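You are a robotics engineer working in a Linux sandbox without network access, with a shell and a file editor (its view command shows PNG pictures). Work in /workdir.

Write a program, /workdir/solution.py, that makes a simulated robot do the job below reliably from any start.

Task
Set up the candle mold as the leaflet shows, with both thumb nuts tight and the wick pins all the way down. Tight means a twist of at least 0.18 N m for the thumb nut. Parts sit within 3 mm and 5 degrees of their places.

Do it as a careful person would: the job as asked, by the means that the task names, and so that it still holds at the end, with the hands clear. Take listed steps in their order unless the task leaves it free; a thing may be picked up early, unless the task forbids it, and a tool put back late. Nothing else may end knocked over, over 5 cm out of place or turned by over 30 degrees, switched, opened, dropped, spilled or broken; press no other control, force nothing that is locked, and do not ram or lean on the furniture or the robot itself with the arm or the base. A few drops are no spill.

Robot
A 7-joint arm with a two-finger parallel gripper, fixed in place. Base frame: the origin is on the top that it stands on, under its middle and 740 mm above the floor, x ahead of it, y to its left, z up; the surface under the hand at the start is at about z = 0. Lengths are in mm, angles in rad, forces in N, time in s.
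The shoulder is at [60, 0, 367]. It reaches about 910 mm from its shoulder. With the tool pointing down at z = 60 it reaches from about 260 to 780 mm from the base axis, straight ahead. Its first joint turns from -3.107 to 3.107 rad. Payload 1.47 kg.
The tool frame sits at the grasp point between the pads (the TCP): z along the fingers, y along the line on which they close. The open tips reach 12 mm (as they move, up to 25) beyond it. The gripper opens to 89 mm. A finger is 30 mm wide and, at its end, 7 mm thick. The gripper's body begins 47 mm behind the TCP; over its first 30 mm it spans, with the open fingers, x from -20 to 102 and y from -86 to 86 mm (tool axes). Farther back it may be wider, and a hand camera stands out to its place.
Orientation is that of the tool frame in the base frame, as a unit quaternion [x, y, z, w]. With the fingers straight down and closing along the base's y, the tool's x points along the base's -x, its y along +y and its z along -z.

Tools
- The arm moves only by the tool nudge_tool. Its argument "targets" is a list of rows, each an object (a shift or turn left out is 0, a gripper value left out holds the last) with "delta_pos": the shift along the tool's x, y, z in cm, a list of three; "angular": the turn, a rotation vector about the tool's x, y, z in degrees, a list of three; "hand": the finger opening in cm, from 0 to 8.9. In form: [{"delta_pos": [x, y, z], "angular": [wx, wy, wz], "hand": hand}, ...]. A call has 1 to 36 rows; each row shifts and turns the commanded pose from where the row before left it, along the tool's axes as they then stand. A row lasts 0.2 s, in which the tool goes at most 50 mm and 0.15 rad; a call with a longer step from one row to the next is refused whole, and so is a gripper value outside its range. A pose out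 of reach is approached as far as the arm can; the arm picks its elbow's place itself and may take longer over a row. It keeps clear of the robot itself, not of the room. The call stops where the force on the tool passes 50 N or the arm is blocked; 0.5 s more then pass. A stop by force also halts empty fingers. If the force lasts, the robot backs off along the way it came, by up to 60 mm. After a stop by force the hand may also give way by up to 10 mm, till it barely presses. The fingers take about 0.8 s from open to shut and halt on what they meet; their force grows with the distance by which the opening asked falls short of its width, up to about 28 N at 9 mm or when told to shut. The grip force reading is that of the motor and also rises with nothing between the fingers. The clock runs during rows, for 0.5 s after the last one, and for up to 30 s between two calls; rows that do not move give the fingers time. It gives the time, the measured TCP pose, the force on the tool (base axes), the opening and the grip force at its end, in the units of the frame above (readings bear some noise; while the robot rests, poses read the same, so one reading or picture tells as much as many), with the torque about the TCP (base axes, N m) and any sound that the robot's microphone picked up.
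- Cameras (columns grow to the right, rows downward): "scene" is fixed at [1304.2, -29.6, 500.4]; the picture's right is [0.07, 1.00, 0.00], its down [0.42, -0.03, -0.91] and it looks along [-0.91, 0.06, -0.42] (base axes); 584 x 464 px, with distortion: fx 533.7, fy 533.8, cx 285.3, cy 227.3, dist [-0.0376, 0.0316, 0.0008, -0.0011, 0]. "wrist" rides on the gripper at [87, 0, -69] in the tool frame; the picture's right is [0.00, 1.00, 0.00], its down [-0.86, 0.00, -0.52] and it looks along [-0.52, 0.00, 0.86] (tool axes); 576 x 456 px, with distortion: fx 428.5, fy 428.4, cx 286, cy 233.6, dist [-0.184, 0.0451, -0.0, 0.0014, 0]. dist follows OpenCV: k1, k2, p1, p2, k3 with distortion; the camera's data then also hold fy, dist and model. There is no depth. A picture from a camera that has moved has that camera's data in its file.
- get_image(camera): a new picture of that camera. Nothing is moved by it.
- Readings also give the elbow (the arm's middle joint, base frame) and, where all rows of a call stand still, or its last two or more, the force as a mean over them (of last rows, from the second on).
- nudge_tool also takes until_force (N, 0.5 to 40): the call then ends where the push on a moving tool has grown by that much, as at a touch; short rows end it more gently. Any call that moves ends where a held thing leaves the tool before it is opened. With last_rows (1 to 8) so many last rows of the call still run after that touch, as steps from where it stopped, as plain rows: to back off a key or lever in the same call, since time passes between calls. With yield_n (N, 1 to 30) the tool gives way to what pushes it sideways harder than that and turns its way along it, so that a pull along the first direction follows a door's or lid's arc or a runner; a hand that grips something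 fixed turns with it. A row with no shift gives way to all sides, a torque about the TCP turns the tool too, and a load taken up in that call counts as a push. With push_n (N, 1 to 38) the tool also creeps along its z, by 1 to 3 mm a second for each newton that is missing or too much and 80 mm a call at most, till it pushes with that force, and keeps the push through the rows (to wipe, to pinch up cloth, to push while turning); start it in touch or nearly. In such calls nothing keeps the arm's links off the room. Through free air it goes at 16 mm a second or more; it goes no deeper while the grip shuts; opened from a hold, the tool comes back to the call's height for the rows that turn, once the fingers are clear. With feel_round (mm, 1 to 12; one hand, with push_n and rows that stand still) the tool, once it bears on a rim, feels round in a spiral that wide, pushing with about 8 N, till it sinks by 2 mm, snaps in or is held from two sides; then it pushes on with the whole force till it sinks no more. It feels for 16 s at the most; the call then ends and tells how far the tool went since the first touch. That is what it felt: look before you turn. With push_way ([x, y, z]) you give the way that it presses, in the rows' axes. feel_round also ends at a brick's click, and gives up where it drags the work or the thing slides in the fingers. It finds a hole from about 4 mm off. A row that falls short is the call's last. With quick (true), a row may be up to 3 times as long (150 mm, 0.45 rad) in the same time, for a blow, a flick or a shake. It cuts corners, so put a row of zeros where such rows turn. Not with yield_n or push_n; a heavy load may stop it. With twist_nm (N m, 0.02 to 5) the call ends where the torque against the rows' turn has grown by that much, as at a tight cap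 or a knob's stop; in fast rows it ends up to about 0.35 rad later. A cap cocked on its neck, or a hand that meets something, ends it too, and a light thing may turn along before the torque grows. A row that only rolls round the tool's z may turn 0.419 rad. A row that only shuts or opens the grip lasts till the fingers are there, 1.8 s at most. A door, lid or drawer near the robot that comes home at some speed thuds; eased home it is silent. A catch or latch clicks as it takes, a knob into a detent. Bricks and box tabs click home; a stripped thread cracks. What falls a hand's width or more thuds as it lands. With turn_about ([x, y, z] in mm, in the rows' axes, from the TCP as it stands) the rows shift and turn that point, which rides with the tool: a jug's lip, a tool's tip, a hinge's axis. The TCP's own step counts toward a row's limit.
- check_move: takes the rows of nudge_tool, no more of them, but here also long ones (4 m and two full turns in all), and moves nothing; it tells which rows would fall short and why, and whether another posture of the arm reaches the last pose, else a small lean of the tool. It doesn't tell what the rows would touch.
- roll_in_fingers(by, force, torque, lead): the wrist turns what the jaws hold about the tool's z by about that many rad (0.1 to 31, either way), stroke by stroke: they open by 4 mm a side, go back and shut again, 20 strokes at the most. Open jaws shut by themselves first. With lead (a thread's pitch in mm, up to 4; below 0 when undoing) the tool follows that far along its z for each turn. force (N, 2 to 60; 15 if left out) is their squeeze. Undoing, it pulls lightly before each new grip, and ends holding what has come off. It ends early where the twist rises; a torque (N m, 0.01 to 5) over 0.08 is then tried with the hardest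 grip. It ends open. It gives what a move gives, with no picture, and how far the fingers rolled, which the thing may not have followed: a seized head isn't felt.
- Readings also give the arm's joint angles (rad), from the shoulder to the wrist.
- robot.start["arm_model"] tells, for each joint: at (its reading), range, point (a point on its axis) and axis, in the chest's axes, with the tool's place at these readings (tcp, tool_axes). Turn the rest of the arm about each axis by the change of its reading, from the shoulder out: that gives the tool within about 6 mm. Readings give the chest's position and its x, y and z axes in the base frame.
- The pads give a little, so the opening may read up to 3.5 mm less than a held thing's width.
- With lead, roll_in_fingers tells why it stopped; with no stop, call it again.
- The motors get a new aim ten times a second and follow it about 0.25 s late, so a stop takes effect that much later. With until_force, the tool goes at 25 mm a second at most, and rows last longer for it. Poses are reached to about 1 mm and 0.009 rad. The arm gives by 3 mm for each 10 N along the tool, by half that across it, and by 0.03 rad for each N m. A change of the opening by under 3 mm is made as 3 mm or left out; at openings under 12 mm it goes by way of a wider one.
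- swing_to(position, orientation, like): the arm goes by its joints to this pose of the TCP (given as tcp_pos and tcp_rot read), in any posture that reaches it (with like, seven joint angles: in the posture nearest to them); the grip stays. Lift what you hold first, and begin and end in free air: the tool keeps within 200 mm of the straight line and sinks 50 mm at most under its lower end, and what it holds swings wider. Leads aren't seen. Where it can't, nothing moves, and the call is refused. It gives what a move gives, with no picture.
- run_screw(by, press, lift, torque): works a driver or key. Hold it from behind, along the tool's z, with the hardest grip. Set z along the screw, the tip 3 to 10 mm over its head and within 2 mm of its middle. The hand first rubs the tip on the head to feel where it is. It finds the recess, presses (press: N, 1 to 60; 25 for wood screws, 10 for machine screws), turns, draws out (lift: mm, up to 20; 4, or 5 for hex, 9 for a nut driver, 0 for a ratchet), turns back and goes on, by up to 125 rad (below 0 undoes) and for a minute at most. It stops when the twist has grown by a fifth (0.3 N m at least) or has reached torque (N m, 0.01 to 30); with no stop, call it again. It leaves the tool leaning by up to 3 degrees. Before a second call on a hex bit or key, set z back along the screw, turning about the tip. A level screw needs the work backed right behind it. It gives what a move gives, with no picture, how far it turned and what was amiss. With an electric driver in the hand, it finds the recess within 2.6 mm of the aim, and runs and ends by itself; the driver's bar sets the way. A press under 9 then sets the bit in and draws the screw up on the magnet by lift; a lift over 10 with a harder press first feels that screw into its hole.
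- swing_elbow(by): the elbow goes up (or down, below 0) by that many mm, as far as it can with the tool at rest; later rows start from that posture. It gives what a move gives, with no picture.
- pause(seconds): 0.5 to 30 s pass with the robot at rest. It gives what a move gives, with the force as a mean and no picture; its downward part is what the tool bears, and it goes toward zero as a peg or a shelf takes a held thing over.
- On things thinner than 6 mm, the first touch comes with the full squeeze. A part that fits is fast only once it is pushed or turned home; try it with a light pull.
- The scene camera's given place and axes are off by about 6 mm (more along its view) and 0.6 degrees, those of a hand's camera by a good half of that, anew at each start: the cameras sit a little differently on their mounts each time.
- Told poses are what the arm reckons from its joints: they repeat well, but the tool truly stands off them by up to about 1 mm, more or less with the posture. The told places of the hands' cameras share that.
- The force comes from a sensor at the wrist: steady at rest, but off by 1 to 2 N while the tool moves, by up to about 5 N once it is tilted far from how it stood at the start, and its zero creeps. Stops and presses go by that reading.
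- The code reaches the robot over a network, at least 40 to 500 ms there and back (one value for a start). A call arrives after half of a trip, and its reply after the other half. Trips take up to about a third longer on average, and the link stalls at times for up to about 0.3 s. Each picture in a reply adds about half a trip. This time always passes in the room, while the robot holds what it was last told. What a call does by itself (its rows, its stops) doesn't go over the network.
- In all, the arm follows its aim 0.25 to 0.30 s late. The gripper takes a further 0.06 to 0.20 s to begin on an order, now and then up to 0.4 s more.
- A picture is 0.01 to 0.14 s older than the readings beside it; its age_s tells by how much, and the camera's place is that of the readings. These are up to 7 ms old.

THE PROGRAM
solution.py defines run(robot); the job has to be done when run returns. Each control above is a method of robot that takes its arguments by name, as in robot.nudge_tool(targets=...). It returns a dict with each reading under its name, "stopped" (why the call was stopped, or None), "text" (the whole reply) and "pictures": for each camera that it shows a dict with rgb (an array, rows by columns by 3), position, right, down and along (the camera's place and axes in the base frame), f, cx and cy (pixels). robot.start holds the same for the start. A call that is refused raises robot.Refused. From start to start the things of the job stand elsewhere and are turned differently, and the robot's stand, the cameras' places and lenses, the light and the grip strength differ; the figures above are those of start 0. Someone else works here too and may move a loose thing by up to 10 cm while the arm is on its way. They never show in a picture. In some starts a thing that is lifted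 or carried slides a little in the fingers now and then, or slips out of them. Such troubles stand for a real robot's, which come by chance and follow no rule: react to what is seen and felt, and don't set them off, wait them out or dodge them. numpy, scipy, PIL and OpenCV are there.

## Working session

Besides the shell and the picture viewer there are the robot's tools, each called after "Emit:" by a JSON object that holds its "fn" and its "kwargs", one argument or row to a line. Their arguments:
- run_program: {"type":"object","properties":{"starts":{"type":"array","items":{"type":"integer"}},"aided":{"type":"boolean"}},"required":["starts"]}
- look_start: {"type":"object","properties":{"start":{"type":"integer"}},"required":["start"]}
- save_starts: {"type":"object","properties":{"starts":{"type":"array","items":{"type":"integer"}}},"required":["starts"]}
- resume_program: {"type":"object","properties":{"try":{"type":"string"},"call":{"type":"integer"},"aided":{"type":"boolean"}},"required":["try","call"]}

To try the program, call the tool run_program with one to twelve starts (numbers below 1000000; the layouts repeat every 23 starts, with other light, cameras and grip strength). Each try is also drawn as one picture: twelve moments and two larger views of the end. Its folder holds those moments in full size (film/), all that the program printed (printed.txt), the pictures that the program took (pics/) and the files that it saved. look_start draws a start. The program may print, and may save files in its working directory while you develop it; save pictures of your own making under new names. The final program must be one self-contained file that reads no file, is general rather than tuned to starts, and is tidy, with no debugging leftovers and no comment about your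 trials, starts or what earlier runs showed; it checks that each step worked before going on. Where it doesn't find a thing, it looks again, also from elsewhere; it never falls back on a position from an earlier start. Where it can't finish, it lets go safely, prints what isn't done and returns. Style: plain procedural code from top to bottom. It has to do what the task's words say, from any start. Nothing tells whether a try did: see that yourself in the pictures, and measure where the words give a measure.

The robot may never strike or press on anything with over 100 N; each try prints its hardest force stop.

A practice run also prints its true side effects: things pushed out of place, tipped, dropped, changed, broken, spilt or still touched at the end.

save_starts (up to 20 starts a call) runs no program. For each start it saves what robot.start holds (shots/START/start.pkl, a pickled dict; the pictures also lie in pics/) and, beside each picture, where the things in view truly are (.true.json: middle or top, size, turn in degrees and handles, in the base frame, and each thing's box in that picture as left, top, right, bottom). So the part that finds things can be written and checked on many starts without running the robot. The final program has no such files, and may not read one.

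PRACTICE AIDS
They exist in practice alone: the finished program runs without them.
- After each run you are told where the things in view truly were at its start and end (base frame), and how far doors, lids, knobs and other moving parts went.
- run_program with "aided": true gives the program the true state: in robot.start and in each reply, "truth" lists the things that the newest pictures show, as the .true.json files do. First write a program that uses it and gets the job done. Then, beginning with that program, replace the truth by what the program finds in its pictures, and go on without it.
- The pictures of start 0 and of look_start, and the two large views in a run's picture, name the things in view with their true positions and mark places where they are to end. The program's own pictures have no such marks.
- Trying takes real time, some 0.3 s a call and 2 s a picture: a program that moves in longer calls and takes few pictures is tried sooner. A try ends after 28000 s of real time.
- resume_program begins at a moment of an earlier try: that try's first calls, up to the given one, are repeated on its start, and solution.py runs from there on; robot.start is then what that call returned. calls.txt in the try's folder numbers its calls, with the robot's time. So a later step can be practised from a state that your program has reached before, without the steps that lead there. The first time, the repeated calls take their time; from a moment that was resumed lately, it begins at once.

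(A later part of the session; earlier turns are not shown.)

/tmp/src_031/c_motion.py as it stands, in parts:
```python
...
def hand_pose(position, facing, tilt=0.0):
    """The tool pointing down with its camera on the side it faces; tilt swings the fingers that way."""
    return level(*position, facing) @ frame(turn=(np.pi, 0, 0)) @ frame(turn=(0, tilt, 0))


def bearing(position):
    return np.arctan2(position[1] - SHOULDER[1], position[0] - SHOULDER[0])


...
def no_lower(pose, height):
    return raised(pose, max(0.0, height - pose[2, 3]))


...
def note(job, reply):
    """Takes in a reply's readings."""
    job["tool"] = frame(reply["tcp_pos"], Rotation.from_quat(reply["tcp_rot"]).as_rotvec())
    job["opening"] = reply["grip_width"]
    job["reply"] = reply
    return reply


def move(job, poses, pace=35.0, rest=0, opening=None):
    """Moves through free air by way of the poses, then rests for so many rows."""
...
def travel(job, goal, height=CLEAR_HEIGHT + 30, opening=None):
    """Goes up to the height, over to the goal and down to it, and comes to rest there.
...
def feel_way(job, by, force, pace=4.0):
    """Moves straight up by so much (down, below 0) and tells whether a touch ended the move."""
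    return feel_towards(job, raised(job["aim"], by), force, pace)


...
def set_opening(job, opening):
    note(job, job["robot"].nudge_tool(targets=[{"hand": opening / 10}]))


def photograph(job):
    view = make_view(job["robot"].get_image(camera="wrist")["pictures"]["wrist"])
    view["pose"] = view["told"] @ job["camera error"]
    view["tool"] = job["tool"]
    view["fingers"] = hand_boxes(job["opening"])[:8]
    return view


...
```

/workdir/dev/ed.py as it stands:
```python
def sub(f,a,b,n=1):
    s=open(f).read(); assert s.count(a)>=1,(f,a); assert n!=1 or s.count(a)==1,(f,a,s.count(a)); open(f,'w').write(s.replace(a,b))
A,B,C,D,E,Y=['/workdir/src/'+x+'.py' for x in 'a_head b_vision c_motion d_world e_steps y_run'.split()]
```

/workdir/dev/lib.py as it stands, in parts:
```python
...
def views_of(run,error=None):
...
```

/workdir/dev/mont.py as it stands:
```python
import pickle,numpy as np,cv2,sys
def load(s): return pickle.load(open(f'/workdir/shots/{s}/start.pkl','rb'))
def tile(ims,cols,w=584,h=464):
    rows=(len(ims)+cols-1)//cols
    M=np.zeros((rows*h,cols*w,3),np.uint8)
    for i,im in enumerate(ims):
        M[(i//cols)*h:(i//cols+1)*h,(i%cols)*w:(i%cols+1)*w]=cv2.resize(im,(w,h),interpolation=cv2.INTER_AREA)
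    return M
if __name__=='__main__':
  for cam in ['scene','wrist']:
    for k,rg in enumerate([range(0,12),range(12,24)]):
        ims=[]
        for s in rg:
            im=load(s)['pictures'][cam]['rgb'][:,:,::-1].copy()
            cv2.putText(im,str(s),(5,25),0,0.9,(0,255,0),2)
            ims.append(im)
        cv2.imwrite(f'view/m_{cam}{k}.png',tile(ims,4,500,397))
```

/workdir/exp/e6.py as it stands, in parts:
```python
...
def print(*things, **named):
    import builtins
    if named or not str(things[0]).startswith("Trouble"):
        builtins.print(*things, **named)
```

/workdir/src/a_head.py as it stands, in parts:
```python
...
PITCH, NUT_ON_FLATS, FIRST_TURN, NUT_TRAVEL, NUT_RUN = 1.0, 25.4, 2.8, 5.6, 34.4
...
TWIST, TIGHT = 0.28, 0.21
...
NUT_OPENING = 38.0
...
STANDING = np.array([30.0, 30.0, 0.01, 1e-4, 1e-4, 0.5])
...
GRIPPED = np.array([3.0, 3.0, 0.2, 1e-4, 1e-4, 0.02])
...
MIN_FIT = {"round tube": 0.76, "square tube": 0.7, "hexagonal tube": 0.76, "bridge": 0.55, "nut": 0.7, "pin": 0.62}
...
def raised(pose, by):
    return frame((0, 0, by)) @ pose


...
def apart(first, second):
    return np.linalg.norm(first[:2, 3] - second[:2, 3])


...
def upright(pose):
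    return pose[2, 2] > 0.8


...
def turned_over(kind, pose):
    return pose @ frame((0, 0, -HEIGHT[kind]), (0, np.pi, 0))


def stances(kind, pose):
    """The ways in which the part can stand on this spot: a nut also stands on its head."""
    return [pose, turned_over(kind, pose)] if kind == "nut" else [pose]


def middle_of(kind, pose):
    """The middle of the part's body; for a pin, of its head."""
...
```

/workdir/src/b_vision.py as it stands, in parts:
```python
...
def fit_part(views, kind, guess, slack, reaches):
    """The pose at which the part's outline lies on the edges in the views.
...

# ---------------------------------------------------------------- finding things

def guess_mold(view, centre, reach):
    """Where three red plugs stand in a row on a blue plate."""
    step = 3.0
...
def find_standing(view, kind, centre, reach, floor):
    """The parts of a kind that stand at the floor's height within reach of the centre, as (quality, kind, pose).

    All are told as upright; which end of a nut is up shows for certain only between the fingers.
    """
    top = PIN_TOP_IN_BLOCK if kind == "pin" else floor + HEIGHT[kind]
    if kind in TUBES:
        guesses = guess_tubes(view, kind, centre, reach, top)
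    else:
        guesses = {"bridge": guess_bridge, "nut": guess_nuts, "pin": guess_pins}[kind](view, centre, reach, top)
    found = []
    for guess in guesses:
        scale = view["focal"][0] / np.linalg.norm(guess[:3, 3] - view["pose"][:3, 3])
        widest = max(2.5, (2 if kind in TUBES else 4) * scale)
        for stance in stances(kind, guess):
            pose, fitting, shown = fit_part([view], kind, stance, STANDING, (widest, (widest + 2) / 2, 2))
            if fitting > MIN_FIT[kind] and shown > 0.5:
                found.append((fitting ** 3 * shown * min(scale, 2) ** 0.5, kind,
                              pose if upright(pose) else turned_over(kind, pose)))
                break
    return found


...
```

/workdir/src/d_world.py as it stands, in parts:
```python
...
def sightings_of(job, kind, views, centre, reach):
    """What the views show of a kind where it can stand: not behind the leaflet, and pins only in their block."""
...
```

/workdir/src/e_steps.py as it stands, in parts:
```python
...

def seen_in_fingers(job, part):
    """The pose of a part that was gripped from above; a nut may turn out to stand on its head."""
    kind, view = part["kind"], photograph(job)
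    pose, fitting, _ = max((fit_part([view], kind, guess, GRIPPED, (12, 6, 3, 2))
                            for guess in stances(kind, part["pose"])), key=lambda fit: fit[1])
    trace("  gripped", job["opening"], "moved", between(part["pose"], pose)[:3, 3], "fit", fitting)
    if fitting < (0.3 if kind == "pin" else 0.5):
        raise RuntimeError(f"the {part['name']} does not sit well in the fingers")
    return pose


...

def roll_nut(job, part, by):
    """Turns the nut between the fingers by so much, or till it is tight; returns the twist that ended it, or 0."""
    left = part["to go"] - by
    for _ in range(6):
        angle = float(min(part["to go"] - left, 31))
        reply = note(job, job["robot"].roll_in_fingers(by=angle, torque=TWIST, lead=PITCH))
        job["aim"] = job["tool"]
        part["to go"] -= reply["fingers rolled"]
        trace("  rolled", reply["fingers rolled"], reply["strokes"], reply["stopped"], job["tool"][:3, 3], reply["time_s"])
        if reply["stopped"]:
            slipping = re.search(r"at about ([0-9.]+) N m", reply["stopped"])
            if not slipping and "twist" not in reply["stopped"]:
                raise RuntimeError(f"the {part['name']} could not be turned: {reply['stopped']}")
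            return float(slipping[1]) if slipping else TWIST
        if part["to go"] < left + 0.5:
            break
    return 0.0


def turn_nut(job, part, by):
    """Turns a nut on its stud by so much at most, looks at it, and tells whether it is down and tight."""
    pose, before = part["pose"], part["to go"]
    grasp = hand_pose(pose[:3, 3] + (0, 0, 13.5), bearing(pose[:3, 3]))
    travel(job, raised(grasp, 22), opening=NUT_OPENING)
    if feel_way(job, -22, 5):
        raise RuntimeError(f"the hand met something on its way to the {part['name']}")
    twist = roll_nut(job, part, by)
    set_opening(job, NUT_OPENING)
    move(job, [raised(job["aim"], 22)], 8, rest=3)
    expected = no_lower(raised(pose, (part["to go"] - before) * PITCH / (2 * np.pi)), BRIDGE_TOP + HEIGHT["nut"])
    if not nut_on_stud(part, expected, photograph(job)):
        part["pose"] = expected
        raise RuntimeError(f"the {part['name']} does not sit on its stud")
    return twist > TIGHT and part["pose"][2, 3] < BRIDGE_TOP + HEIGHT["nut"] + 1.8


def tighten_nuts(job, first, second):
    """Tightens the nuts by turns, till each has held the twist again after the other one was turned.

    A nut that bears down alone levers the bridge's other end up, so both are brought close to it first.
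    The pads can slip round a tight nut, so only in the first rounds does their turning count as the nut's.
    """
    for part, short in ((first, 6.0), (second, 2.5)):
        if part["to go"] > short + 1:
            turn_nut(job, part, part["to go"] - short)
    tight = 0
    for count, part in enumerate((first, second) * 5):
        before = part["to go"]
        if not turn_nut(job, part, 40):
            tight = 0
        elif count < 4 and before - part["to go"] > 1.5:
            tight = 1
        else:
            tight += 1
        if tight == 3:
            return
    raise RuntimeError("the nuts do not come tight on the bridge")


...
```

```bash
cd /workdir && cat > /tmp/p3.py <<'E'
exec(open('/workdir/dev/ed.py').read())
sub(B,'''        for stance in stances(kind, guess):
            pose, fitting, shown = fit_part([view], kind, stance, STANDING, (widest, (widest + 2) / 2, 2))
            if fitting > MIN_FIT[kind] and shown > 0.5:
                found.append((fitting ** 3 * shown * min(scale, 2) ** 0.5, kind,
                              pose if upright(pose) else turned_over(kind, pose)))
                break
''','''        pose, fitting, shown = fit_standing(view, kind, guess, STANDING, (widest, (widest + 2) / 2, 2))
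        if fitting > MIN_FIT[kind] and shown > 0.5:
            found.append((fitting ** 3 * shown * min(scale, 2) ** 0.5, kind,
                          pose if upright(pose) else turned_over(kind, pose)))
''')
sub(A,'''def stances(kind, pose):
    """The ways in which the part can stand on this spot: a nut also stands on its head."""
    return [pose, turned_over(kind, pose)] if kind == "nut" else [pose]


''','')
sub(B,'''

# ---------------------------------------------------------------- finding things
''','''

def fit_standing(view, kind, guess, slack, reaches):
    """Fits a part that stands; a nut may stand on its head."""
    guesses = [guess, turned_over(kind, guess)] if kind == "nut" else [guess]
    return max((fit_part([view], kind, guess, slack, reaches) for guess in guesses), key=lambda fit: fit[1])


# ---------------------------------------------------------------- finding things
''')
s=open(E).read()
a=s.index('def seen_in_fingers'); b=s.index('    trace("  gripped", job["opening"], "moved"')
s=s[:a]+'''def seen_in_fingers(job, part):
    """The pose of a part that was gripped from above. Little shows of a pin's head between the pads."""
    kind = part["kind"]
    pose, fitting, _ = fit_standing(photograph(job), kind, part["pose"], GRIPPED, (12, 6, 3, 2))
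'''+s[b:]
open(E,'w').write(s)
E
python3 /tmp/p3.py
cat > /tmp/t38.py <<'E'
exec(open('/workdir/dev/lib.py').read())
import sys
trace=lambda *a:None
new=fit_standing
old=lambda v,k,g,s,r: fit_part([v],k,g,s,r)
for run in sorted(glob.glob('runs/031*')+glob.glob('runs/029*')+glob.glob('runs/026*'))[int(sys.argv[1])::2]:
    f=sorted(glob.glob(run+'/job_*.pkl'),key=lambda f:int(f.split('_')[-1][:-4]))[0]
    call,_,job=pickle.load(open(f,'rb'))
    V=[v for v in views_of(run) if v['call']<call]
    nuts=[p['pose'] for p in job['parts'][4:6] if p['pose'] is not None]
    out=[]
    for fn in (old,new):
        fit_standing=fn
        S=sightings_of(job,'nut',V,job['mold'][:2,3],480)
        good=[[ (q,apart(p,n)) for q,k,p in S if apart(p,n)<8] for n in nuts]
        bad=[(round(float(q),2),p[:2,3].round().tolist()) for q,k,p in S if all(apart(p,n)>=8 for n in nuts)]
        out.append(([(len(g),round(float(max(g)[0]),2),round(float(max(g)[1]),1)) if g else None for g in good],bad))
    print(run[5:],out[0],'|',out[1],flush=True)
E
(python3 /tmp/t38.py 0 > /tmp/o0 &  python3 /tmp/t38.py 1 > /tmp/o1; wait); sort /tmp/o0 /tmp/o1
```

```text
026_start104 ([(2, 0.97, 0.0), (2, 0.87, 0.0)], []) | ([(2, 0.97, 0.0), (2, 0.87, 0.0)], [])
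026_start105 ([(3, 0.77, 0.0), (2, 0.74, 0.0)], []) | ([(3, 0.77, 0.0), (2, 0.74, 0.0)], [])
026_start106 ([(3, 0.95, 0.0), (1, 0.68, 0.0)], []) | ([(3, 0.95, 0.0), (1, 0.68, 0.0)], [])
026_start107 ([(5, 1.32, 0.0), (2, 1.04, 0.0)], []) | ([(5, 1.32, 0.0), (2, 1.04, 0.0)], [])
026_start108 ([(6, 1.29, 0.0), (2, 0.98, 0.0)], []) | ([(6, 1.29, 0.0), (2, 0.98, 0.0)], [])
026_start109 ([(5, 1.04, 0.0), (2, 0.98, 0.0)], []) | ([(5, 1.04, 0.0), (2, 0.98, 0.0)], [])
026_start110 ([(4, 1.05, 0.0), (2, 0.86, 0.0)], []) | ([(4, 1.05, 0.0), (2, 0.86, 0.0)], [])
026_start111 ([(3, 0.99, 0.0), (4, 0.97, 0.0)], []) | ([(3, 0.99, 0.0), (4, 0.97, 0.0)], [])
026_start112 ([(4, 1.01, 0.0), (1, 0.78, 0.0)], []) | ([(4, 1.01, 0.0), (1, 0.78, 0.0)], [])
026_start113 ([(7, 1.27, 0.0), (2, 0.99, 0.0)], []) | ([(7, 1.27, 0.0), (2, 0.99, 0.0)], [])
026_start114 ([(3, 1.01, 0.0), (3, 1.01, 0.0)], []) | ([(3, 1.01, 0.0), (3, 1.01, 0.0)], [])
026_start117 ([(7, 1.41, 0.0), (3, 0.98, 0.0)], []) | ([(7, 1.41, 0.0), (3, 0.98, 0.0)], [])
029_start115 ([(4, 1.06, 0.0), (2, 0.98, 0.0)], []) | ([(4, 1.06, 0.0), (2, 0.98, 0.0)], [])
029_start116 ([(3, 1.01, 0.0), (1, 0.8, 0.0)], []) | ([(3, 1.01, 0.0), (1, 0.8, 0.0)], [])
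029_start118 ([(8, 1.34, 0.0), (3, 1.02, 0.0)], []) | ([(8, 1.34, 0.0), (3, 1.02, 0.0)], [])
029_start119 ([(1, 1.02, 0.0), (2, 0.99, 0.0)], []) | ([(1, 1.02, 0.0), (2, 0.99, 0.0)], [])
029_start120 ([(5, 1.12, 0.0), (2, 0.97, 0.0)], []) | ([(5, 1.12, 0.0), (2, 0.97, 0.0)], [])
029_start121 ([(5, 1.19, 0.0), (3, 0.8, 0.0)], []) | ([(5, 1.19, 0.0), (3, 0.8, 0.0)], [])
029_start122 ([(3, 1.04, 0.0), (4, 0.93, 0.0)], []) | ([(3, 1.04, 0.0), (4, 0.93, 0.0)], [])
029_start123 ([(6, 1.41, 0.0), (1, 0.93, 0.0)], []) | ([(6, 1.41, 0.0), (1, 0.93, 0.0)], [])
029_start124 ([(3, 1.0, 0.0), (3, 0.97, 0.0)], []) | ([(3, 1.0, 0.0), (3, 0.97, 0.0)], [])
029_start125 ([(7, 1.22, 0.0), (2, 1.0, 0.0)], []) | ([(7, 1.22, 0.0), (2, 1.0, 0.0)], [])
029_start126 ([(4, 0.96, 0.0), (2, 0.93, 0.0)], []) | ([(4, 0.96, 0.0), (2, 0.93, 0.0)], [])
029_start129 ([(3, 0.99, 0.0), (2, 0.64, 0.0)], []) | ([(3, 0.99, 0.0), (2, 0.64, 0.0)], [])
031_start130 ([(6, 1.3, 0.0), (2, 1.03, 0.0)], []) | ([(6, 1.3, 0.0), (2, 1.03, 0.0)], [])
031_start131 ([(5, 1.32, 0.0), (2, 0.99, 0.0)], []) | ([(5, 1.32, 0.0), (2, 0.99, 0.0)], [])
031_start132 ([(5, 1.04, 0.0), (2, 0.98, 0.0)], []) | ([(5, 1.04, 0.0), (2, 0.98, 0.0)], [])
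031_start133 ([(4, 1.14, 0.0), (2, 0.68, 0.0)], []) | ([(4, 1.14, 0.0), (2, 0.68, 0.0)], [])
031_start134 ([(3, 0.99, 0.0), (3, 0.97, 0.0)], []) | ([(3, 0.99, 0.0), (3, 0.97, 0.0)], [])
031_start135 ([(4, 1.01, 0.0), (1, 0.74, 0.0)], []) | ([(4, 1.01, 0.0), (1, 0.74, 0.0)], [])
031_start136 ([(7, 1.23, 0.0), (2, 1.0, 0.0)], []) | ([(7, 1.23, 0.0), (2, 1.0, 0.0)], [])
031_start137 ([(4, 1.01, 0.0), (3, 0.91, 0.0)], []) | ([(4, 1.01, 0.0), (3, 0.91, 0.0)], [])
031_start138 ([(4, 1.04, 0.0), (2, 0.98, 0.0)], []) | ([(4, 1.04, 0.0), (2, 0.98, 0.0)], [])
031_start139 ([(3, 1.02, 0.0), (2, 0.84, 0.0)], []) | ([(3, 1.02, 0.0), (2, 0.84, 0.0)], [])
031_start140 ([(7, 1.39, 0.0), (3, 0.96, 0.0)], []) | ([(7, 1.39, 0.0), (3, 0.96, 0.0)], [])
031_start141 ([(8, 1.34, 0.0), (3, 1.01, 0.0)], []) | ([(8, 1.34, 0.0), (3, 1.01, 0.0)], [])
```

```bash
cd /workdir && cat > /tmp/p4.py <<'E'
exec(open('/workdir/dev/ed.py').read())
s=open(E).read()
a=s.index('def roll_nut'); b=s.index('    expected = no_lower(raised(pose, (part["to go"]')
s=s[:a]+'''def roll_nut(job, part, by):
    """Turns the nut between the fingers by so much at most; returns the twist that ended it, or 0."""
    reply = note(job, job["robot"].roll_in_fingers(by=float(min(by, 31)), torque=TWIST, lead=PITCH))
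    job["aim"] = job["tool"]
    part["to go"] -= reply["fingers rolled"]
    trace("  rolled", reply["fingers rolled"], reply["strokes"], reply["stopped"], job["tool"][:3, 3], reply["time_s"], reply["joint angles"])
    if not reply["stopped"]:
        return 0.0
    slipping = re.search(r"at about ([0-9.]+) N m", reply["stopped"])
    if not slipping and "twist" not in reply["stopped"]:
        raise RuntimeError(f"the {part['name']} could not be turned: {reply['stopped']}")
    return float(slipping[1]) if slipping else TWIST


def turn_nut(job, part, by):
    """Turns a nut on its stud by so much at most, looks at it, and tells whether it is down and tight.

    A stroke is half a turn; it begins a quarter turn back, so that the last joint stays clear of its limit.
    """
    pose, before = part["pose"], part["to go"]
    grasp = hand_pose(pose[:3, 3] + (0, 0, 13.5), bearing(pose[:3, 3]) + np.pi / 2)
    travel(job, raised(grasp, 22), opening=NUT_OPENING)
    if feel_way(job, -22, 5):
        raise RuntimeError(f"the hand met something on its way to the {part['name']}")
    twist = roll_nut(job, part, by)
    set_opening(job, NUT_OPENING)
    move(job, [raised(job["aim"], 22)], 8, rest=3)
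'''+s[b:]
open(E,'w').write(s)
sub(E,'''    for part, short in ((first, 6.0), (second, 2.5)):
''','''    for part, short in [(first, 6.0)] * 3 + [(second, 2.5)] * 3:
''')
sub(E,'turn_nut(job, part, 40)','turn_nut(job, part, 6 * np.pi)')
E
python3 /tmp/p4.py; sed -n '/^def roll_nut/,/^# ---.*wick/p' src/e_steps.py; ./build.sh
```

```text
def roll_nut(job, part, by):
    """Turns the nut between the fingers by so much at most; returns the twist that ended it, or 0."""
    reply = note(job, job["robot"].roll_in_fingers(by=float(min(by, 31)), torque=TWIST, lead=PITCH))
    job["aim"] = job["tool"]
    part["to go"] -= reply["fingers rolled"]
    trace("  rolled", reply["fingers rolled"], reply["strokes"], reply["stopped"], job["tool"][:3, 3], reply["time_s"], reply["joint angles"])
    if not reply["stopped"]:
        return 0.0
    slipping = re.search(r"at about ([0-9.]+) N m", reply["stopped"])
    if not slipping and "twist" not in reply["stopped"]:
        raise RuntimeError(f"the {part['name']} could not be turned: {reply['stopped']}")
    return float(slipping[1]) if slipping else TWIST


def turn_nut(job, part, by):
    """Turns a nut on its stud by so much at most, looks at it, and tells whether it is down and tight.

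    A stroke is half a turn; it begins a quarter turn back, so that the last joint stays clear of its limit.
    """
    pose, before = part["pose"], part["to go"]
    grasp = hand_pose(pose[:3, 3] + (0, 0, 13.5), bearing(pose[:3, 3]) + np.pi / 2)
    travel(job, raised(grasp, 22), opening=NUT_OPENING)
    if feel_way(job, -22, 5):
        raise RuntimeError(f"the hand met something on its way to the {part['name']}")
    twist = roll_nut(job, part, by)
    set_opening(job, NUT_OPENING)
    move(job, [raised(job["aim"], 22)], 8, rest=3)
    expected = no_lower(raised(pose, (part["to go"] - before) * PITCH / (2 * np.pi)), BRIDGE_TOP + HEIGHT["nut"])
    if not nut_on_stud(part, expected, photograph(job)):
        part["pose"] = expected
        raise RuntimeError(f"the {part['name']} does not sit on its stud")
    return twist > TIGHT and part["pose"][2, 3] < BRIDGE_TOP + HEIGHT["nut"] + 1.8


def tighten_nuts(job, first, second):
    """Tightens the nuts by turns, till each has held the twist again after the other one was turned.

    A nut that bears down alone levers the bridge's other end up, so both are brought close to it first.
    The pads can slip round a tight nut, so only in the first rounds does their turning count as the nut's.
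    """
    for part, short in [(first, 6.0)] * 3 + [(second, 2.5)] * 3:
        if part["to go"] > short + 1:
            turn_nut(job, part, part["to go"] - short)
    tight = 0
    for count, part in enumerate((first, second) * 5):
        before = part["to go"]
        if not turn_nut(job, part, 6 * np.pi):
            tight = 0
        elif count < 4 and before - part["to go"] > 1.5:
            tight = 1
        else:
            tight += 1
        if tight == 3:
            return
    raise RuntimeError("the nuts do not come tight on the bridge")


# ---------------------------------------------------------------- wick pins
1817 solution.py
```

Emit:
{"fn": "run_program", "kwargs": {
  "starts": [157,142,143,144,145,146,147,148,149,150,151,152],
  "aided": false
}}

```text
start 157: the program ran to its end; ended at 999 s after 351 calls; force stops 0; side effects: none; picture: runs/034_start157/film.png
truly, at the start (base frame, mm): round mold tube middle [329.0, 388.0, 33.0], turned 59.0 degrees; square mold tube middle [210.0, 322.0, 33.0], turned 35.0 degrees; hexagonal mold tube middle [347.0, 149.0, 33.0], turned 40.0 degrees; wick bridge middle [508.0, 100.0, 7.0], turned -122.0 degrees; wick pin middle [697.0, 334.0, 59.0], turned 0.0 degrees; wick pin middle [749.0, 333.0, 59.0], turned 0.0 degrees; wick pin middle [802.0, 334.0, 59.0], turned 0.0 degrees; thumb nut middle [669.0, 229.0, 8.0], turned -137.0 degrees; thumb nut middle [709.0, 141.0, 8.0], turned 59.0 degrees
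truly, at the end (base frame, mm): round mold tube middle [378.0, 293.0, 49.0], turned 59.0 degrees; square mold tube middle [450.0, 293.0, 49.0], turned 0.0 degrees; hexagonal mold tube middle [522.0, 293.0, 49.0], turned 0.0 degrees; wick bridge middle [450.0, 293.0, 89.0], turned 180.0 degrees; wick pin middle [378.0, 293.0, 69.0], turned 11.0 degrees; wick pin middle [450.0, 293.0, 69.0], turned -1.0 degrees; wick pin middle [522.0, 293.0, 69.0], turned 64.0 degrees; thumb nut middle [575.0, 293.0, 103.0], turned -60.0 degrees; thumb nut middle [325.0, 293.0, 103.0], turned 72.0 degrees; leaflet middle [354.0, 558.0, 133.0], turned 1.0 degrees
truly, parts that move: kitchen scale tare button slides from 0 (shut) to 2 (open) mm: -0 at the start, -0 to -0 on the way, -0 at the end
The mold is set up.
cpu 24 calls 351 pictures 68

start 142: the program ran to its end; ended at 818 s after 342 calls; force stops 0; side effects: none; picture: runs/034_start142/film.png
truly, at the start (base frame, mm): round mold tube middle [284.0, 791.0, 33.0], turned -165.0 degrees; square mold tube middle [387.0, 415.0, 33.0], turned 115.0 degrees; hexagonal mold tube middle [189.0, 570.0, 33.0], turned -61.0 degrees; wick bridge middle [154.0, 334.0, 7.0], turned -56.0 degrees; wick pin middle [334.0, 203.0, 59.0], turned -90.0 degrees; wick pin middle [333.0, 151.0, 59.0], turned -90.0 degrees; wick pin middle [334.0, 98.0, 59.0], turned -90.0 degrees; thumb nut middle [433.0, 197.0, 8.0], turned -49.0 degrees; thumb nut middle [450.0, 257.0, 8.0], turned 55.0 degrees; leaflet middle [560.0, 553.0, 133.0], turned -85.0 degrees
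truly, at the end (base frame, mm): round mold tube middle [294.0, 522.0, 49.0], turned -180.0 degrees; square mold tube middle [293.0, 450.0, 49.0], turned 180.0 degrees; hexagonal mold tube middle [293.0, 378.0, 49.0], turned -30.0 degrees; wick bridge middle [294.0, 451.0, 89.0], turned -90.0 degrees; wick pin middle [294.0, 379.0, 69.0], turned -66.0 degrees; wick pin middle [294.0, 451.0, 69.0], turned -59.0 degrees; wick pin middle [294.0, 523.0, 69.0], turned -55.0 degrees; thumb nut middle [293.0, 325.0, 103.0], turned 49.0 degrees; thumb nut middle [293.0, 575.0, 103.0], turned 109.0 degrees; leaflet middle [560.0, 553.0, 133.0], turned -85.0 degrees
The mold is set up.
cpu 26 calls 342 pictures 63

start 143: the program ran to its end; ended at 896 s after 337 calls; force stops 0; side effects: none; picture: runs/034_start143/film.png
truly, at the start (base frame, mm): round mold tube middle [329.0, 685.0, 33.0], turned -117.0 degrees; square mold tube middle [417.0, 526.0, 33.0], turned -39.0 degrees; hexagonal mold tube middle [334.0, 588.0, 33.0], turned -165.0 degrees; wick bridge middle [121.0, 389.0, 7.0], turned -100.0 degrees; wick pin middle [334.0, 103.0, 59.0], turned -90.0 degrees; wick pin middle [333.0, 51.0, 59.0], turned -90.0 degrees; wick pin middle [334.0, -2.0, 59.0], turned -90.0 degrees; thumb nut middle [400.0, 60.0, 8.0], turned -108.0 degrees; thumb nut middle [377.0, 204.0, 8.0], turned 48.0 degrees
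truly, at the end (base frame, mm): round mold tube middle [294.0, 422.0, 49.0], turned -132.0 degrees; square mold tube middle [293.0, 350.0, 49.0], turned 0.0 degrees; hexagonal mold tube middle [293.0, 278.0, 49.0], turned -150.0 degrees; wick bridge middle [293.0, 351.0, 89.0], turned -90.0 degrees; wick pin middle [292.0, 423.0, 69.0], turned -52.0 degrees; wick pin middle [293.0, 279.0, 69.0], turned -52.0 degrees; wick pin middle [293.0, 351.0, 69.0], turned -40.0 degrees; thumb nut middle [293.0, 225.0, 103.0], turned 31.0 degrees; thumb nut middle [293.0, 475.0, 103.0], turned 103.0 degrees; leaflet middle [574.0, 258.0, 133.0], turned -96.0 degrees
The mold is set up.
cpu 26 calls 337 pictures 63

start 144: the program ran to its end; ended at 821 s after 332 calls; force stops 0; side effects: none; picture: runs/034_start144/film.png
truly, at the start (base frame, mm): round mold tube middle [259.0, 189.0, 33.0], turned 135.0 degrees; square mold tube middle [313.0, 426.0, 33.0], turned -157.0 degrees; hexagonal mold tube middle [47.0, 303.0, 33.0], turned 169.0 degrees; wick bridge middle [601.0, 128.0, 7.0], turned 153.0 degrees; wick pin middle [597.0, 334.0, 59.0], turned 0.0 degrees; wick pin middle [649.0, 333.0, 59.0], turned 0.0 degrees; wick pin middle [702.0, 334.0, 59.0], turned 0.0 degrees; thumb nut middle [410.0, 439.0, 8.0], turned -23.0 degrees; thumb nut middle [468.0, 463.0, 8.0], turned -116.0 degrees; leaflet middle [385.0, 608.0, 133.0], turned -1.0 degrees
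truly, at the end (base frame, mm): round mold tube middle [278.0, 293.0, 49.0], turned 135.0 degrees; square mold tube middle [350.0, 293.0, 49.0], turned 180.0 degrees; hexagonal mold tube middle [422.0, 293.0, 49.0], turned 60.0 degrees; wick bridge middle [350.0, 293.0, 89.0], turned -180.0 degrees; wick pin middle [278.0, 293.0, 69.0], turned 33.0 degrees; wick pin middle [350.0, 293.0, 69.0], turned 15.0 degrees; wick pin middle [422.0, 294.0, 69.0], turned 15.0 degrees; thumb nut middle [225.0, 293.0, 103.0], turned 11.0 degrees; thumb nut middle [475.0, 293.0, 103.0], turned 17.0 degrees; leaflet middle [385.0, 608.0, 133.0], turned -1.0 degrees
truly, parts that move: kitchen scale tare button slides from 0 (shut) to 2 (open) mm: -0 at the start, -0 to -0 on the way, -0 at the end
The mold is set up.
cpu 28 calls 332 pictures 62

start 145: the program ran to its end; ended at 987 s after 348 calls; force stops 0; side effects: none; picture: runs/034_start145/film.png
truly, at the start (base frame, mm): round mold tube middle [101.0, 767.0, 33.0], turned 54.0 degrees; square mold tube middle [408.0, 538.0, 33.0], turned 88.0 degrees; hexagonal mold tube middle [104.0, 654.0, 33.0], turned 156.0 degrees; wick bridge middle [214.0, 518.0, 7.0], turned -87.0 degrees; wick pin middle [334.0, 303.0, 59.0], turned -90.0 degrees; wick pin middle [334.0, 251.0, 59.0], turned -90.0 degrees; wick pin middle [334.0, 198.0, 59.0], turned -90.0 degrees; thumb nut middle [443.0, 399.0, 8.0], turned 116.0 degrees; thumb nut middle [154.0, 428.0, 8.0], turned -143.0 degrees; leaflet middle [611.0, 451.0, 133.0], turned -88.0 degrees
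truly, at the end (base frame, mm): round mold tube middle [293.0, 622.0, 49.0], turned 39.0 degrees; square mold tube middle [293.0, 550.0, 49.0], turned 90.0 degrees; hexagonal mold tube middle [293.0, 478.0, 49.0], turned 150.0 degrees; wick bridge middle [293.0, 550.0, 89.0], turned -90.0 degrees; wick pin middle [293.0, 478.0, 69.0], turned -76.0 degrees; wick pin middle [293.0, 622.0, 69.0], turned -63.0 degrees; wick pin middle [293.0, 550.0, 69.0], turned -67.0 degrees; thumb nut middle [293.0, 675.0, 103.0], turned 158.0 degrees; thumb nut middle [293.0, 425.0, 103.0], turned -105.0 degrees; leaflet middle [611.0, 451.0, 133.0], turned -88.0 degrees
truly, parts that move: kitchen scale tare button slides from 0 (shut) to 2 (open) mm: -0 at the start, -0 to -0 on the way, -0 at the end
The mold is set up.
cpu 26 calls 348 pictures 64

start 146: the program ran to its end; ended at 1187 s after 519 calls; force stops 0; side effects: none; picture: runs/034_start146/film.png
truly, at the start (base frame, mm): round mold tube middle [248.0, 764.0, 33.0], turned 138.0 degrees; square mold tube middle [106.0, 708.0, 33.0], turned -81.0 degrees; hexagonal mold tube middle [347.0, 568.0, 33.0], turned -167.0 degrees; wick bridge middle [65.0, 435.0, 7.0], turned -61.0 degrees; wick pin middle [284.0, 253.0, 59.0], turned -90.0 degrees; wick pin middle [284.0, 201.0, 59.0], turned -90.0 degrees; wick pin middle [284.0, 148.0, 59.0], turned -90.0 degrees; thumb nut middle [328.0, 432.0, 8.0], turned 113.0 degrees; thumb nut middle [341.0, 155.0, 8.0], turned 54.0 degrees; leaflet middle [573.0, 546.0, 133.0], turned -90.0 degrees
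truly, at the end (base frame, mm): round mold tube middle [243.0, 572.0, 49.0], turned 138.0 degrees; square mold tube middle [243.0, 500.0, 49.0], turned -90.0 degrees; hexagonal mold tube middle [243.0, 428.0, 49.0], turned -150.0 degrees; wick bridge middle [243.0, 500.0, 89.0], turned -90.0 degrees; wick pin middle [243.0, 572.0, 69.0], turned -59.0 degrees; wick pin middle [243.0, 500.0, 69.0], turned -56.0 degrees; wick pin middle [243.0, 428.0, 69.0], turned -58.0 degrees; thumb nut middle [243.0, 625.0, 103.0], turned -166.0 degrees; thumb nut middle [243.0, 375.0, 103.0], turned -176.0 degrees; leaflet middle [573.0, 546.0, 133.0], turned -90.0 degrees
truly, parts that move: kitchen scale tare button slides from 0 (shut) to 2 (open) mm: -0 at the start, -0 to -0 on the way, -0 at the end
Trouble: the fingers did not close on the square tube
Trouble: a move was stopped: stopped in row 4: the held thing left the tool; the commanded pose is now the measured one
Trouble: the hand met something on its way to the second nut
Trouble: the hand met something on its way to the second nut
Trouble: the hand met something on its way to the second nut
The mold is set up.
cpu 34 calls 519 pictures 96

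start 147: the program ran to its end; ended at 902 s after 366 calls; force stops 0; side effects: none; picture: runs/034_start147/film.png
truly, at the start (base frame, mm): round mold tube middle [251.0, 142.0, 33.0], turned -100.0 degrees; square mold tube middle [229.0, 255.0, 33.0], turned -76.0 degrees; hexagonal mold tube middle [267.0, 17.0, 33.0], turned 91.0 degrees; wick bridge middle [465.0, 4.0, 7.0], turned 1.0 degrees; wick pin middle [697.0, 134.0, 59.0], turned 0.0 degrees; wick pin middle [749.0, 133.0, 59.0], turned 0.0 degrees; wick pin middle [802.0, 134.0, 59.0], turned 0.0 degrees; thumb nut middle [693.0, 33.0, 8.0], turned -120.0 degrees; thumb nut middle [667.0, -45.0, 8.0], turned 123.0 degrees
truly, at the end (base frame, mm): round mold tube middle [378.0, 93.0, 49.0], turned -121.0 degrees; square mold tube middle [450.0, 93.0, 49.0], turned -90.0 degrees; hexagonal mold tube middle [522.0, 93.0, 49.0], turned 120.0 degrees; wick bridge middle [449.0, 93.0, 89.0], turned 0.0 degrees; wick pin middle [377.0, 93.0, 69.0], turned 6.0 degrees; wick pin middle [450.0, 93.0, 69.0], turned 6.0 degrees; wick pin middle [522.0, 93.0, 69.0], turned 0.0 degrees; thumb nut middle [575.0, 93.0, 103.0], turned -51.0 degrees; thumb nut middle [325.0, 93.0, 103.0], turned 152.0 degrees; leaflet middle [465.0, 411.0, 133.0], turned 3.0 degrees
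truly, parts that move: kitchen scale tare button slides from 0 (shut) to 2 (open) mm: -0 at the start, -0 to -0 on the way, -0 at the end
Trouble: the fingers did not close on the round tube
The mold is set up.
cpu 27 calls 366 pictures 67

start 148: the program ran to its end; ended at 1039 s after 383 calls; force stops 0; side effects: none; picture: runs/034_start148/film.png
truly, at the start (base frame, mm): round mold tube middle [336.0, 309.0, 33.0], turned 135.0 degrees; square mold tube middle [104.0, 342.0, 33.0], turned -59.0 degrees; hexagonal mold tube middle [214.0, 316.0, 33.0], turned 70.0 degrees; wick bridge middle [303.0, -30.0, 7.0], turned -161.0 degrees; wick pin middle [597.0, 234.0, 59.0], turned 0.0 degrees; wick pin middle [649.0, 233.0, 59.0], turned 0.0 degrees; wick pin middle [702.0, 234.0, 59.0], turned 0.0 degrees; thumb nut middle [717.0, 82.0, 8.0], turned 179.0 degrees; thumb nut middle [426.0, 287.0, 8.0], turned 59.0 degrees
truly, at the end (base frame, mm): round mold tube middle [278.0, 193.0, 49.0], turned -150.0 degrees; square mold tube middle [350.0, 193.0, 49.0], turned 180.0 degrees; hexagonal mold tube middle [422.0, 193.0, 49.0], turned 60.0 degrees; wick bridge middle [350.0, 193.0, 89.0], turned 180.0 degrees; wick pin middle [278.0, 194.0, 69.0], turned 20.0 degrees; wick pin middle [350.0, 194.0, 69.0], turned 1.0 degrees; wick pin middle [422.0, 193.0, 69.0], turned 10.0 degrees; thumb nut middle [475.0, 193.0, 103.0], turned -139.0 degrees; thumb nut middle [225.0, 193.0, 103.0], turned 92.0 degrees; leaflet middle [431.0, 481.0, 133.0], turned 5.0 degrees
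Trouble: the fingers did not close on the round tube
Trouble: a move was stopped: stopped in row 3: the held thing left the tool; the commanded pose is now the measured one
The mold is set up.
cpu 35 calls 383 pictures 73

start 149: the program ran to its end; ended at 964 s after 369 calls; force stops 0; side effects: none; picture: runs/034_start149/film.png
truly, at the start (base frame, mm): round mold tube middle [118.0, 276.0, 33.0], turned 87.0 degrees; square mold tube middle [84.0, 363.0, 33.0], turned -82.0 degrees; hexagonal mold tube middle [243.0, 378.0, 33.0], turned -137.0 degrees; wick bridge middle [497.0, 116.0, 7.0], turned 6.0 degrees; wick pin middle [597.0, 334.0, 59.0], turned 0.0 degrees; wick pin middle [649.0, 333.0, 59.0], turned 0.0 degrees; wick pin middle [702.0, 334.0, 59.0], turned 0.0 degrees; thumb nut middle [664.0, 398.0, 8.0], turned 32.0 degrees; thumb nut middle [563.0, 195.0, 8.0], turned -125.0 degrees; leaflet middle [351.0, 577.0, 133.0], turned 1.0 degrees
truly, at the end (base frame, mm): round mold tube middle [278.0, 293.0, 49.0], turned 57.0 degrees; square mold tube middle [350.0, 293.0, 49.0], turned 180.0 degrees; hexagonal mold tube middle [422.0, 293.0, 49.0], turned 120.0 degrees; wick bridge middle [350.0, 294.0, 89.0], turned 0.0 degrees; wick pin middle [278.0, 294.0, 69.0], turned 18.0 degrees; wick pin middle [349.0, 294.0, 69.0], turned 16.0 degrees; wick pin middle [422.0, 294.0, 69.0], turned 15.0 degrees; thumb nut middle [475.0, 293.0, 103.0], turned 150.0 degrees; thumb nut middle [225.0, 293.0, 103.0], turned -82.0 degrees; leaflet middle [351.0, 577.0, 133.0], turned 1.0 degrees
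The mold is set up.
cpu 28 calls 369 pictures 71

start 150: the program ran to its end; ended at 840 s after 337 calls; force stops 0; side effects: none; picture: runs/034_start150/film.png
truly, at the start (base frame, mm): round mold tube middle [304.0, 722.0, 33.0], turned -57.0 degrees; square mold tube middle [395.0, 610.0, 33.0], turned 140.0 degrees; hexagonal mold tube middle [192.0, 603.0, 33.0], turned -21.0 degrees; wick bridge middle [92.0, 413.0, 7.0], turned 72.0 degrees; wick pin middle [334.0, 203.0, 59.0], turned -90.0 degrees; wick pin middle [333.0, 151.0, 59.0], turned -90.0 degrees; wick pin middle [334.0, 98.0, 59.0], turned -90.0 degrees; thumb nut middle [407.0, 167.0, 8.0], turned -5.0 degrees; thumb nut middle [227.0, 60.0, 8.0], turned 161.0 degrees
truly, at the end (base frame, mm): round mold tube middle [293.0, 522.0, 49.0], turned -72.0 degrees; square mold tube middle [293.0, 450.0, 49.0], turned 180.0 degrees; hexagonal mold tube middle [293.0, 378.0, 49.0], turned -30.0 degrees; wick bridge middle [294.0, 451.0, 89.0], turned 90.0 degrees; wick pin middle [294.0, 379.0, 69.0], turned -66.0 degrees; wick pin middle [294.0, 451.0, 69.0], turned -57.0 degrees; wick pin middle [294.0, 523.0, 69.0], turned -35.0 degrees; thumb nut middle [293.0, 575.0, 103.0], turned 61.0 degrees; thumb nut middle [293.0, 325.0, 103.0], turned -53.0 degrees; leaflet middle [600.0, 466.0, 133.0], turned -93.0 degrees
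The mold is set up.
cpu 26 calls 337 pictures 62

start 151: the program ran to its end; ended at 1236 s after 482 calls; force stops 0; side effects: none; picture: runs/034_start151/film.png
truly, at the start (base frame, mm): round mold tube middle [171.0, 247.0, 33.0], turned 179.0 degrees; square mold tube middle [456.0, 395.0, 33.0], turned 61.0 degrees; hexagonal mold tube middle [301.0, 442.0, 33.0], turned -61.0 degrees; wick bridge middle [340.0, 104.0, 7.0], turned 126.0 degrees; wick pin middle [647.0, 334.0, 59.0], turned 0.0 degrees; wick pin middle [699.0, 333.0, 59.0], turned 0.0 degrees; wick pin middle [752.0, 334.0, 59.0], turned 0.0 degrees; thumb nut middle [673.0, 440.0, 8.0], turned -41.0 degrees; thumb nut middle [545.0, 458.0, 8.0], turned 4.0 degrees
truly, at the end (base frame, mm): round mold tube middle [328.0, 293.0, 49.0], turned 164.0 degrees; square mold tube middle [400.0, 293.0, 49.0], turned 0.0 degrees; hexagonal mold tube middle [472.0, 293.0, 49.0], turned -120.0 degrees; wick bridge middle [399.0, 294.0, 89.0], turned 180.0 degrees; wick pin middle [327.0, 294.0, 69.0], turned 27.0 degrees; wick pin middle [399.0, 294.0, 69.0], turned 17.0 degrees; wick pin middle [472.0, 294.0, 69.0], turned 1.0 degrees; thumb nut middle [525.0, 293.0, 103.0], turned 25.0 degrees; thumb nut middle [275.0, 293.0, 103.0], turned 51.0 degrees; leaflet middle [347.0, 606.0, 133.0], turned 0.0 degrees
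Trouble: a move was stopped: stopped in row 4: the held thing left the tool; the commanded pose is now the measured one
Trouble: a swing was stopped: the held thing left the tool; the commanded pose is now the measured one
The mold is set up.
cpu 45 calls 482 pictures 86

start 152: the program ran to its end; ended at 852 s after 344 calls; force stops 0; side effects: none; picture: runs/034_start152/film.png
truly, at the start (base frame, mm): round mold tube middle [309.0, 141.0, 33.0], turned 4.0 degrees; square mold tube middle [376.0, -101.0, 33.0], turned -51.0 degrees; hexagonal mold tube middle [548.0, 15.0, 33.0], turned 118.0 degrees; wick bridge middle [473.0, -314.0, 7.0], turned 127.0 degrees; wick pin middle [658.0, -186.0, 59.0], turned -45.0 degrees; wick pin middle [695.0, -223.0, 59.0], turned -45.0 degrees; wick pin middle [733.0, -260.0, 59.0], turned -45.0 degrees; thumb nut middle [613.0, -55.0, 8.0], turned -121.0 degrees; thumb nut middle [721.0, -67.0, 8.0], turned -91.0 degrees; leaflet middle [594.0, 183.0, 133.0], turned -46.0 degrees
truly, at the end (base frame, mm): round mold tube middle [404.0, 11.0, 49.0], turned -26.0 degrees; square mold tube middle [455.0, -40.0, 49.0], turned -45.0 degrees; hexagonal mold tube middle [506.0, -91.0, 49.0], turned 135.0 degrees; wick bridge middle [455.0, -40.0, 89.0], turned 135.0 degrees; wick pin middle [404.0, 11.0, 69.0], turned -18.0 degrees; wick pin middle [456.0, -40.0, 69.0], turned -29.0 degrees; wick pin middle [506.0, -91.0, 69.0], turned -16.0 degrees; thumb nut middle [366.0, 48.0, 103.0], turned -101.0 degrees; thumb nut middle [543.0, -129.0, 103.0], turned -43.0 degrees; leaflet middle [594.0, 183.0, 133.0], turned -46.0 degrees
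Trouble: the fingers did not close on the square tube
The mold is set up.
cpu 27 calls 344 pictures 64
```

```bash
cd /workdir; cp -r src /tmp/src_034; cat > /tmp/t36.py <<'E'
import pickle,glob,numpy as np,sys
for run in sorted(glob.glob('runs/%s*'%sys.argv[1])):
    L=pickle.load(open(run+'/log.pkl','rb')); last=None; out=[]
    for n,a,r in L:
        if n=='roll_in_fingers':
            out.append("%4.1f:%5.2f>%5.2f(%3.1f,%4.1f)%s"%(r['fingers rolled'],last['joint angles'][2],r['joint angles'][2],r['joint angles'][0],r['joint angles'][6],'' if not r['stopped'] else 'T' if 'rose to' in r['stopped'] else 'S'))
        if 'joint angles' in r: last=r
    print(run[9:],' '.join(out))
E
python3 /tmp/t36.py 034; sed -n '/== 7/,/== 8/p' runs/034_start146/trace.txt | cut -c1-200
```

```text
start142 20.4: 0.05>-0.38(1.5, 2.9)  8.0: 0.03> 0.00(1.2, 0.1) 20.6: 0.05>-0.75(1.7, 3.1) 11.3:-0.20>-0.18(1.1, 0.3)  7.2: 0.04>-0.38(1.5, 1.8)T  3.7: 0.02>-0.23(1.2, 1.1)T  0.4: 0.05>-0.02(1.2,-1.1)T  0.4: 0.02>-0.02(1.0,-1.1)T
start143 20.4: 0.05>-0.32(1.4, 3.0)  8.0: 0.06> 0.01(1.1, 0.1) 19.9:-0.08> 0.38(0.4, 2.6) 12.0:-0.05> 0.24(0.5, 1.0)  7.2: 0.05>-0.39(1.5, 1.8)T  3.8:-0.11> 0.02(0.7, 1.3)T  0.4: 0.05>-0.03(1.1,-1.1)T  0.8:-0.11>-0.07(0.8,-1.7)T
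start144 19.9: 0.02> 0.40(0.7, 2.6)  8.5: 0.08> 0.29(0.8, 0.7) 20.6: 0.05>-0.51(1.1, 3.0) 11.3: 0.01>-0.07(0.7, 0.3)  7.4: 0.12> 0.32(0.7,-0.3)T  3.4: 0.04>-0.42(1.0, 1.2)T  0.4:-0.02>-0.01(1.1,-1.1)T  0.9: 0.03> 0.09(0.5,-1.6)T
start145 20.2: 0.07>-0.27(1.3, 2.9)  8.2: 0.08> 0.00(1.2, 0.3) 20.4: 0.05>-0.29(1.4, 3.0) 11.5: 0.06> 0.04(1.0, 0.5)  7.0: 0.05>-0.27(1.3, 1.9)T  3.8: 0.06>-0.37(1.4, 1.3)T  0.4: 0.07> 0.01(1.2,-1.1)T  4.7: 0.04>-0.09(1.2, 0.2)T  0.3: 0.05>-0.01(1.2,-1.1)T  0.2: 0.04> 0.03(1.0,-1.4)T
start146 20.4: 0.07>-0.35(1.5, 3.0)  8.0: 0.07> 0.03(1.3, 0.1) 20.4: 0.15>-0.05(1.2, 3.1) 11.5: 0.12> 0.18(0.9, 0.5)  7.3: 0.06>-0.39(1.6, 2.0)T  3.6: 0.13>-0.16(1.3, 1.2)T  5.6: 0.06> 0.01(1.3,-0.1)T  0.4: 0.14> 0.09(1.0,-1.0)T 17.3: 0.06>-0.34(1.5, 2.9)  0.8: 0.12> 0.19(0.9,-1.6)T  0.8: 0.05> 0.13(1.2,-1.6)T  0.8: 0.15> 0.22(0.9,-1.6)T
start147 20.1:-0.45> 0.52(-0.1, 2.7)  8.3:-0.46> 0.01(0.3, 0.5) 20.6: 0.02>-0.66(0.8, 3.0) 11.3: 0.02>-0.15(0.3, 0.2)  6.8:-0.46> 0.20(0.2, 2.0)T  3.4: 0.04>-0.46(0.6, 1.1)T  0.3:-0.45>-0.36(0.7,-1.0)T  0.0: 0.01> 0.01(0.2,-1.5)T
start148 12.4: 0.67> 0.41(0.5,-0.8) 12.4: 0.67> 0.41(0.5,-0.9)  3.6: 0.68> 0.59(0.4,-1.4) 20.8: 0.03>-0.80(1.2, 3.1) 11.1: 0.03>-0.62(1.1, 3.0)  6.8: 0.60>-0.33(1.1,-1.0)T  4.0: 0.19>-0.28(0.7, 1.4)T  0.9: 0.67> 0.68(0.3,-1.4)T  0.0: 0.04> 0.03(0.4,-1.5)T
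start149 19.9: 0.02> 0.40(0.7, 2.6)  8.5: 0.08> 0.29(0.8, 0.7) 20.6: 0.04>-0.52(1.1, 3.0) 11.3:-0.00>-0.07(0.7, 0.3)  7.4: 0.11> 0.31(0.7,-0.3)T  3.4: 0.03>-0.43(1.0, 1.1)T  0.8: 0.02> 0.08(1.0,-1.8)T  0.9: 0.02> 0.07(0.5,-1.5)T
start150 20.4: 0.03>-0.39(1.5, 2.9)  8.0: 0.04> 0.00(1.2, 0.1) 20.6: 0.05>-0.73(1.7, 3.1) 11.3:-1.19>-0.34(1.3, 2.2)  7.2: 0.03>-0.40(1.5, 1.9)T  3.7: 0.03>-0.21(1.2, 1.3)T  0.8: 0.03> 0.14(1.1,-1.8)T  0.8: 0.09> 0.16(0.8,-1.6)T
start151 20.1:-0.07> 0.14(0.8, 2.8)  8.3: 0.09> 0.17(0.8, 0.5) 20.6: 0.04>-0.55(1.1, 3.0) 11.3: 0.04>-0.07(0.6, 0.3)  6.8: 0.01>-0.03(1.0, 2.0)T  3.7: 0.04>-0.40(0.9, 0.9)T  0.3: 0.00>-0.01(1.0,-1.1)T  0.3: 0.03>-0.05(0.6,-1.1)T
start152 19.9:-0.50> 0.16(0.0, 2.6)  8.5:-0.28>-0.01(0.2, 0.7) 20.6: 0.03>-0.75(0.5, 2.9) 11.3:-0.02>-0.26(-0.0, 0.2)  7.4:-0.31>-0.06(0.2,-0.0)T  3.2:-0.00>-0.72(0.4, 2.1)S  0.9:-0.51>-0.46(0.6,-1.6)T  0.0: 0.01>-0.03(-0.2,-1.4)T
start157 20.6:-0.01>-0.72(1.6, 3.1)  7.8:-0.05>-0.39(1.2, 3.0) 20.6: 0.04>-0.55(1.0, 3.0) 11.3: 0.03>-0.07(0.6, 0.3)  7.4: 0.08>-0.44(1.3, 2.2)T  3.6: 0.03>-0.39(0.8, 0.8)T  0.0: 0.08> 0.09(0.7,-1.5)T  0.3: 0.00>-0.06(0.6,-1.2)T
[219] == 7 t 342.00
[219]   plan second nut 1.65 tilt -0.00 0.00 at [ 0.    0.   12.32] rolls 0.63 0.07
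[222]   check every row is in reach
[223]   seen [-0.87  0.81  0.  ] [-0.  0.  0.]
[225] !! the hand met something on its way to the second nut
[227]   plan second nut 2.32 tilt -0.00 0.00 at [ 0.    0.   12.32] rolls 0.11 0.07
[230]   check every row is in reach
[231]   seen [-0.19 -0.43  0.  ] [-0.  0.  0.]
[233] !! the hand met something on its way to the second nut
[235]   plan second nut 2.69 tilt -0.00 0.00 at [ 0.    0.   12.32] rolls 0.37 0.07
[238]   check every row is in reach
[239]   seen [-0.14  0.22 -0.  ] [ 0. -0.  0.]
[241] !! the hand met something on its way to the second nut
[243]   plan second nut inf
[243]   plan second nut 0.71 tilt -0.00 0.00 at [ 9.    0.   12.32] rolls 0.88 -0.03
[246]   check every row is in reach
[247]   seen [-0.11  0.28 -0.  ] [ 0. -0.  0.]
[251]   regrip 25.90 0.12
[255]   gripped 25.20 moved [-0.72 -0.83  0.43] fit 0.77
[260]   in hand 0.84
[263]   in hand 0.88
[263]   put down 0.52 tilt 0.00 roll -0.02 at [ 73.36 448.48  15.  ] [0. 0. 1.] [1.426, 0.602, 0.096, 2.248, -0.195, 0.298, 0.124]
[266]   plan second nut 0.59 tilt 0.00 0.00 at [ 0.    0.   12.32] rolls -0.03 0.07
[269]   check every row is in reach
[270]   seen [0.26 2.49 0.  ] [ 0.  0. -0.]
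[275]   gripped 24.70 moved [-0.11  0.24  0.21] fit 0.72
[280]   in hand 0.76
[282]   nut turned [ 1.86 -0.39  5.31] [-4.8, 1.6, 2.4] None
[283]   nut pulled True 5.41 [-1.9, 2.2, -0.3]
[287]   nut at [1.26 0.21] 5.66 0.96
[287] == 8 t 464.40
```

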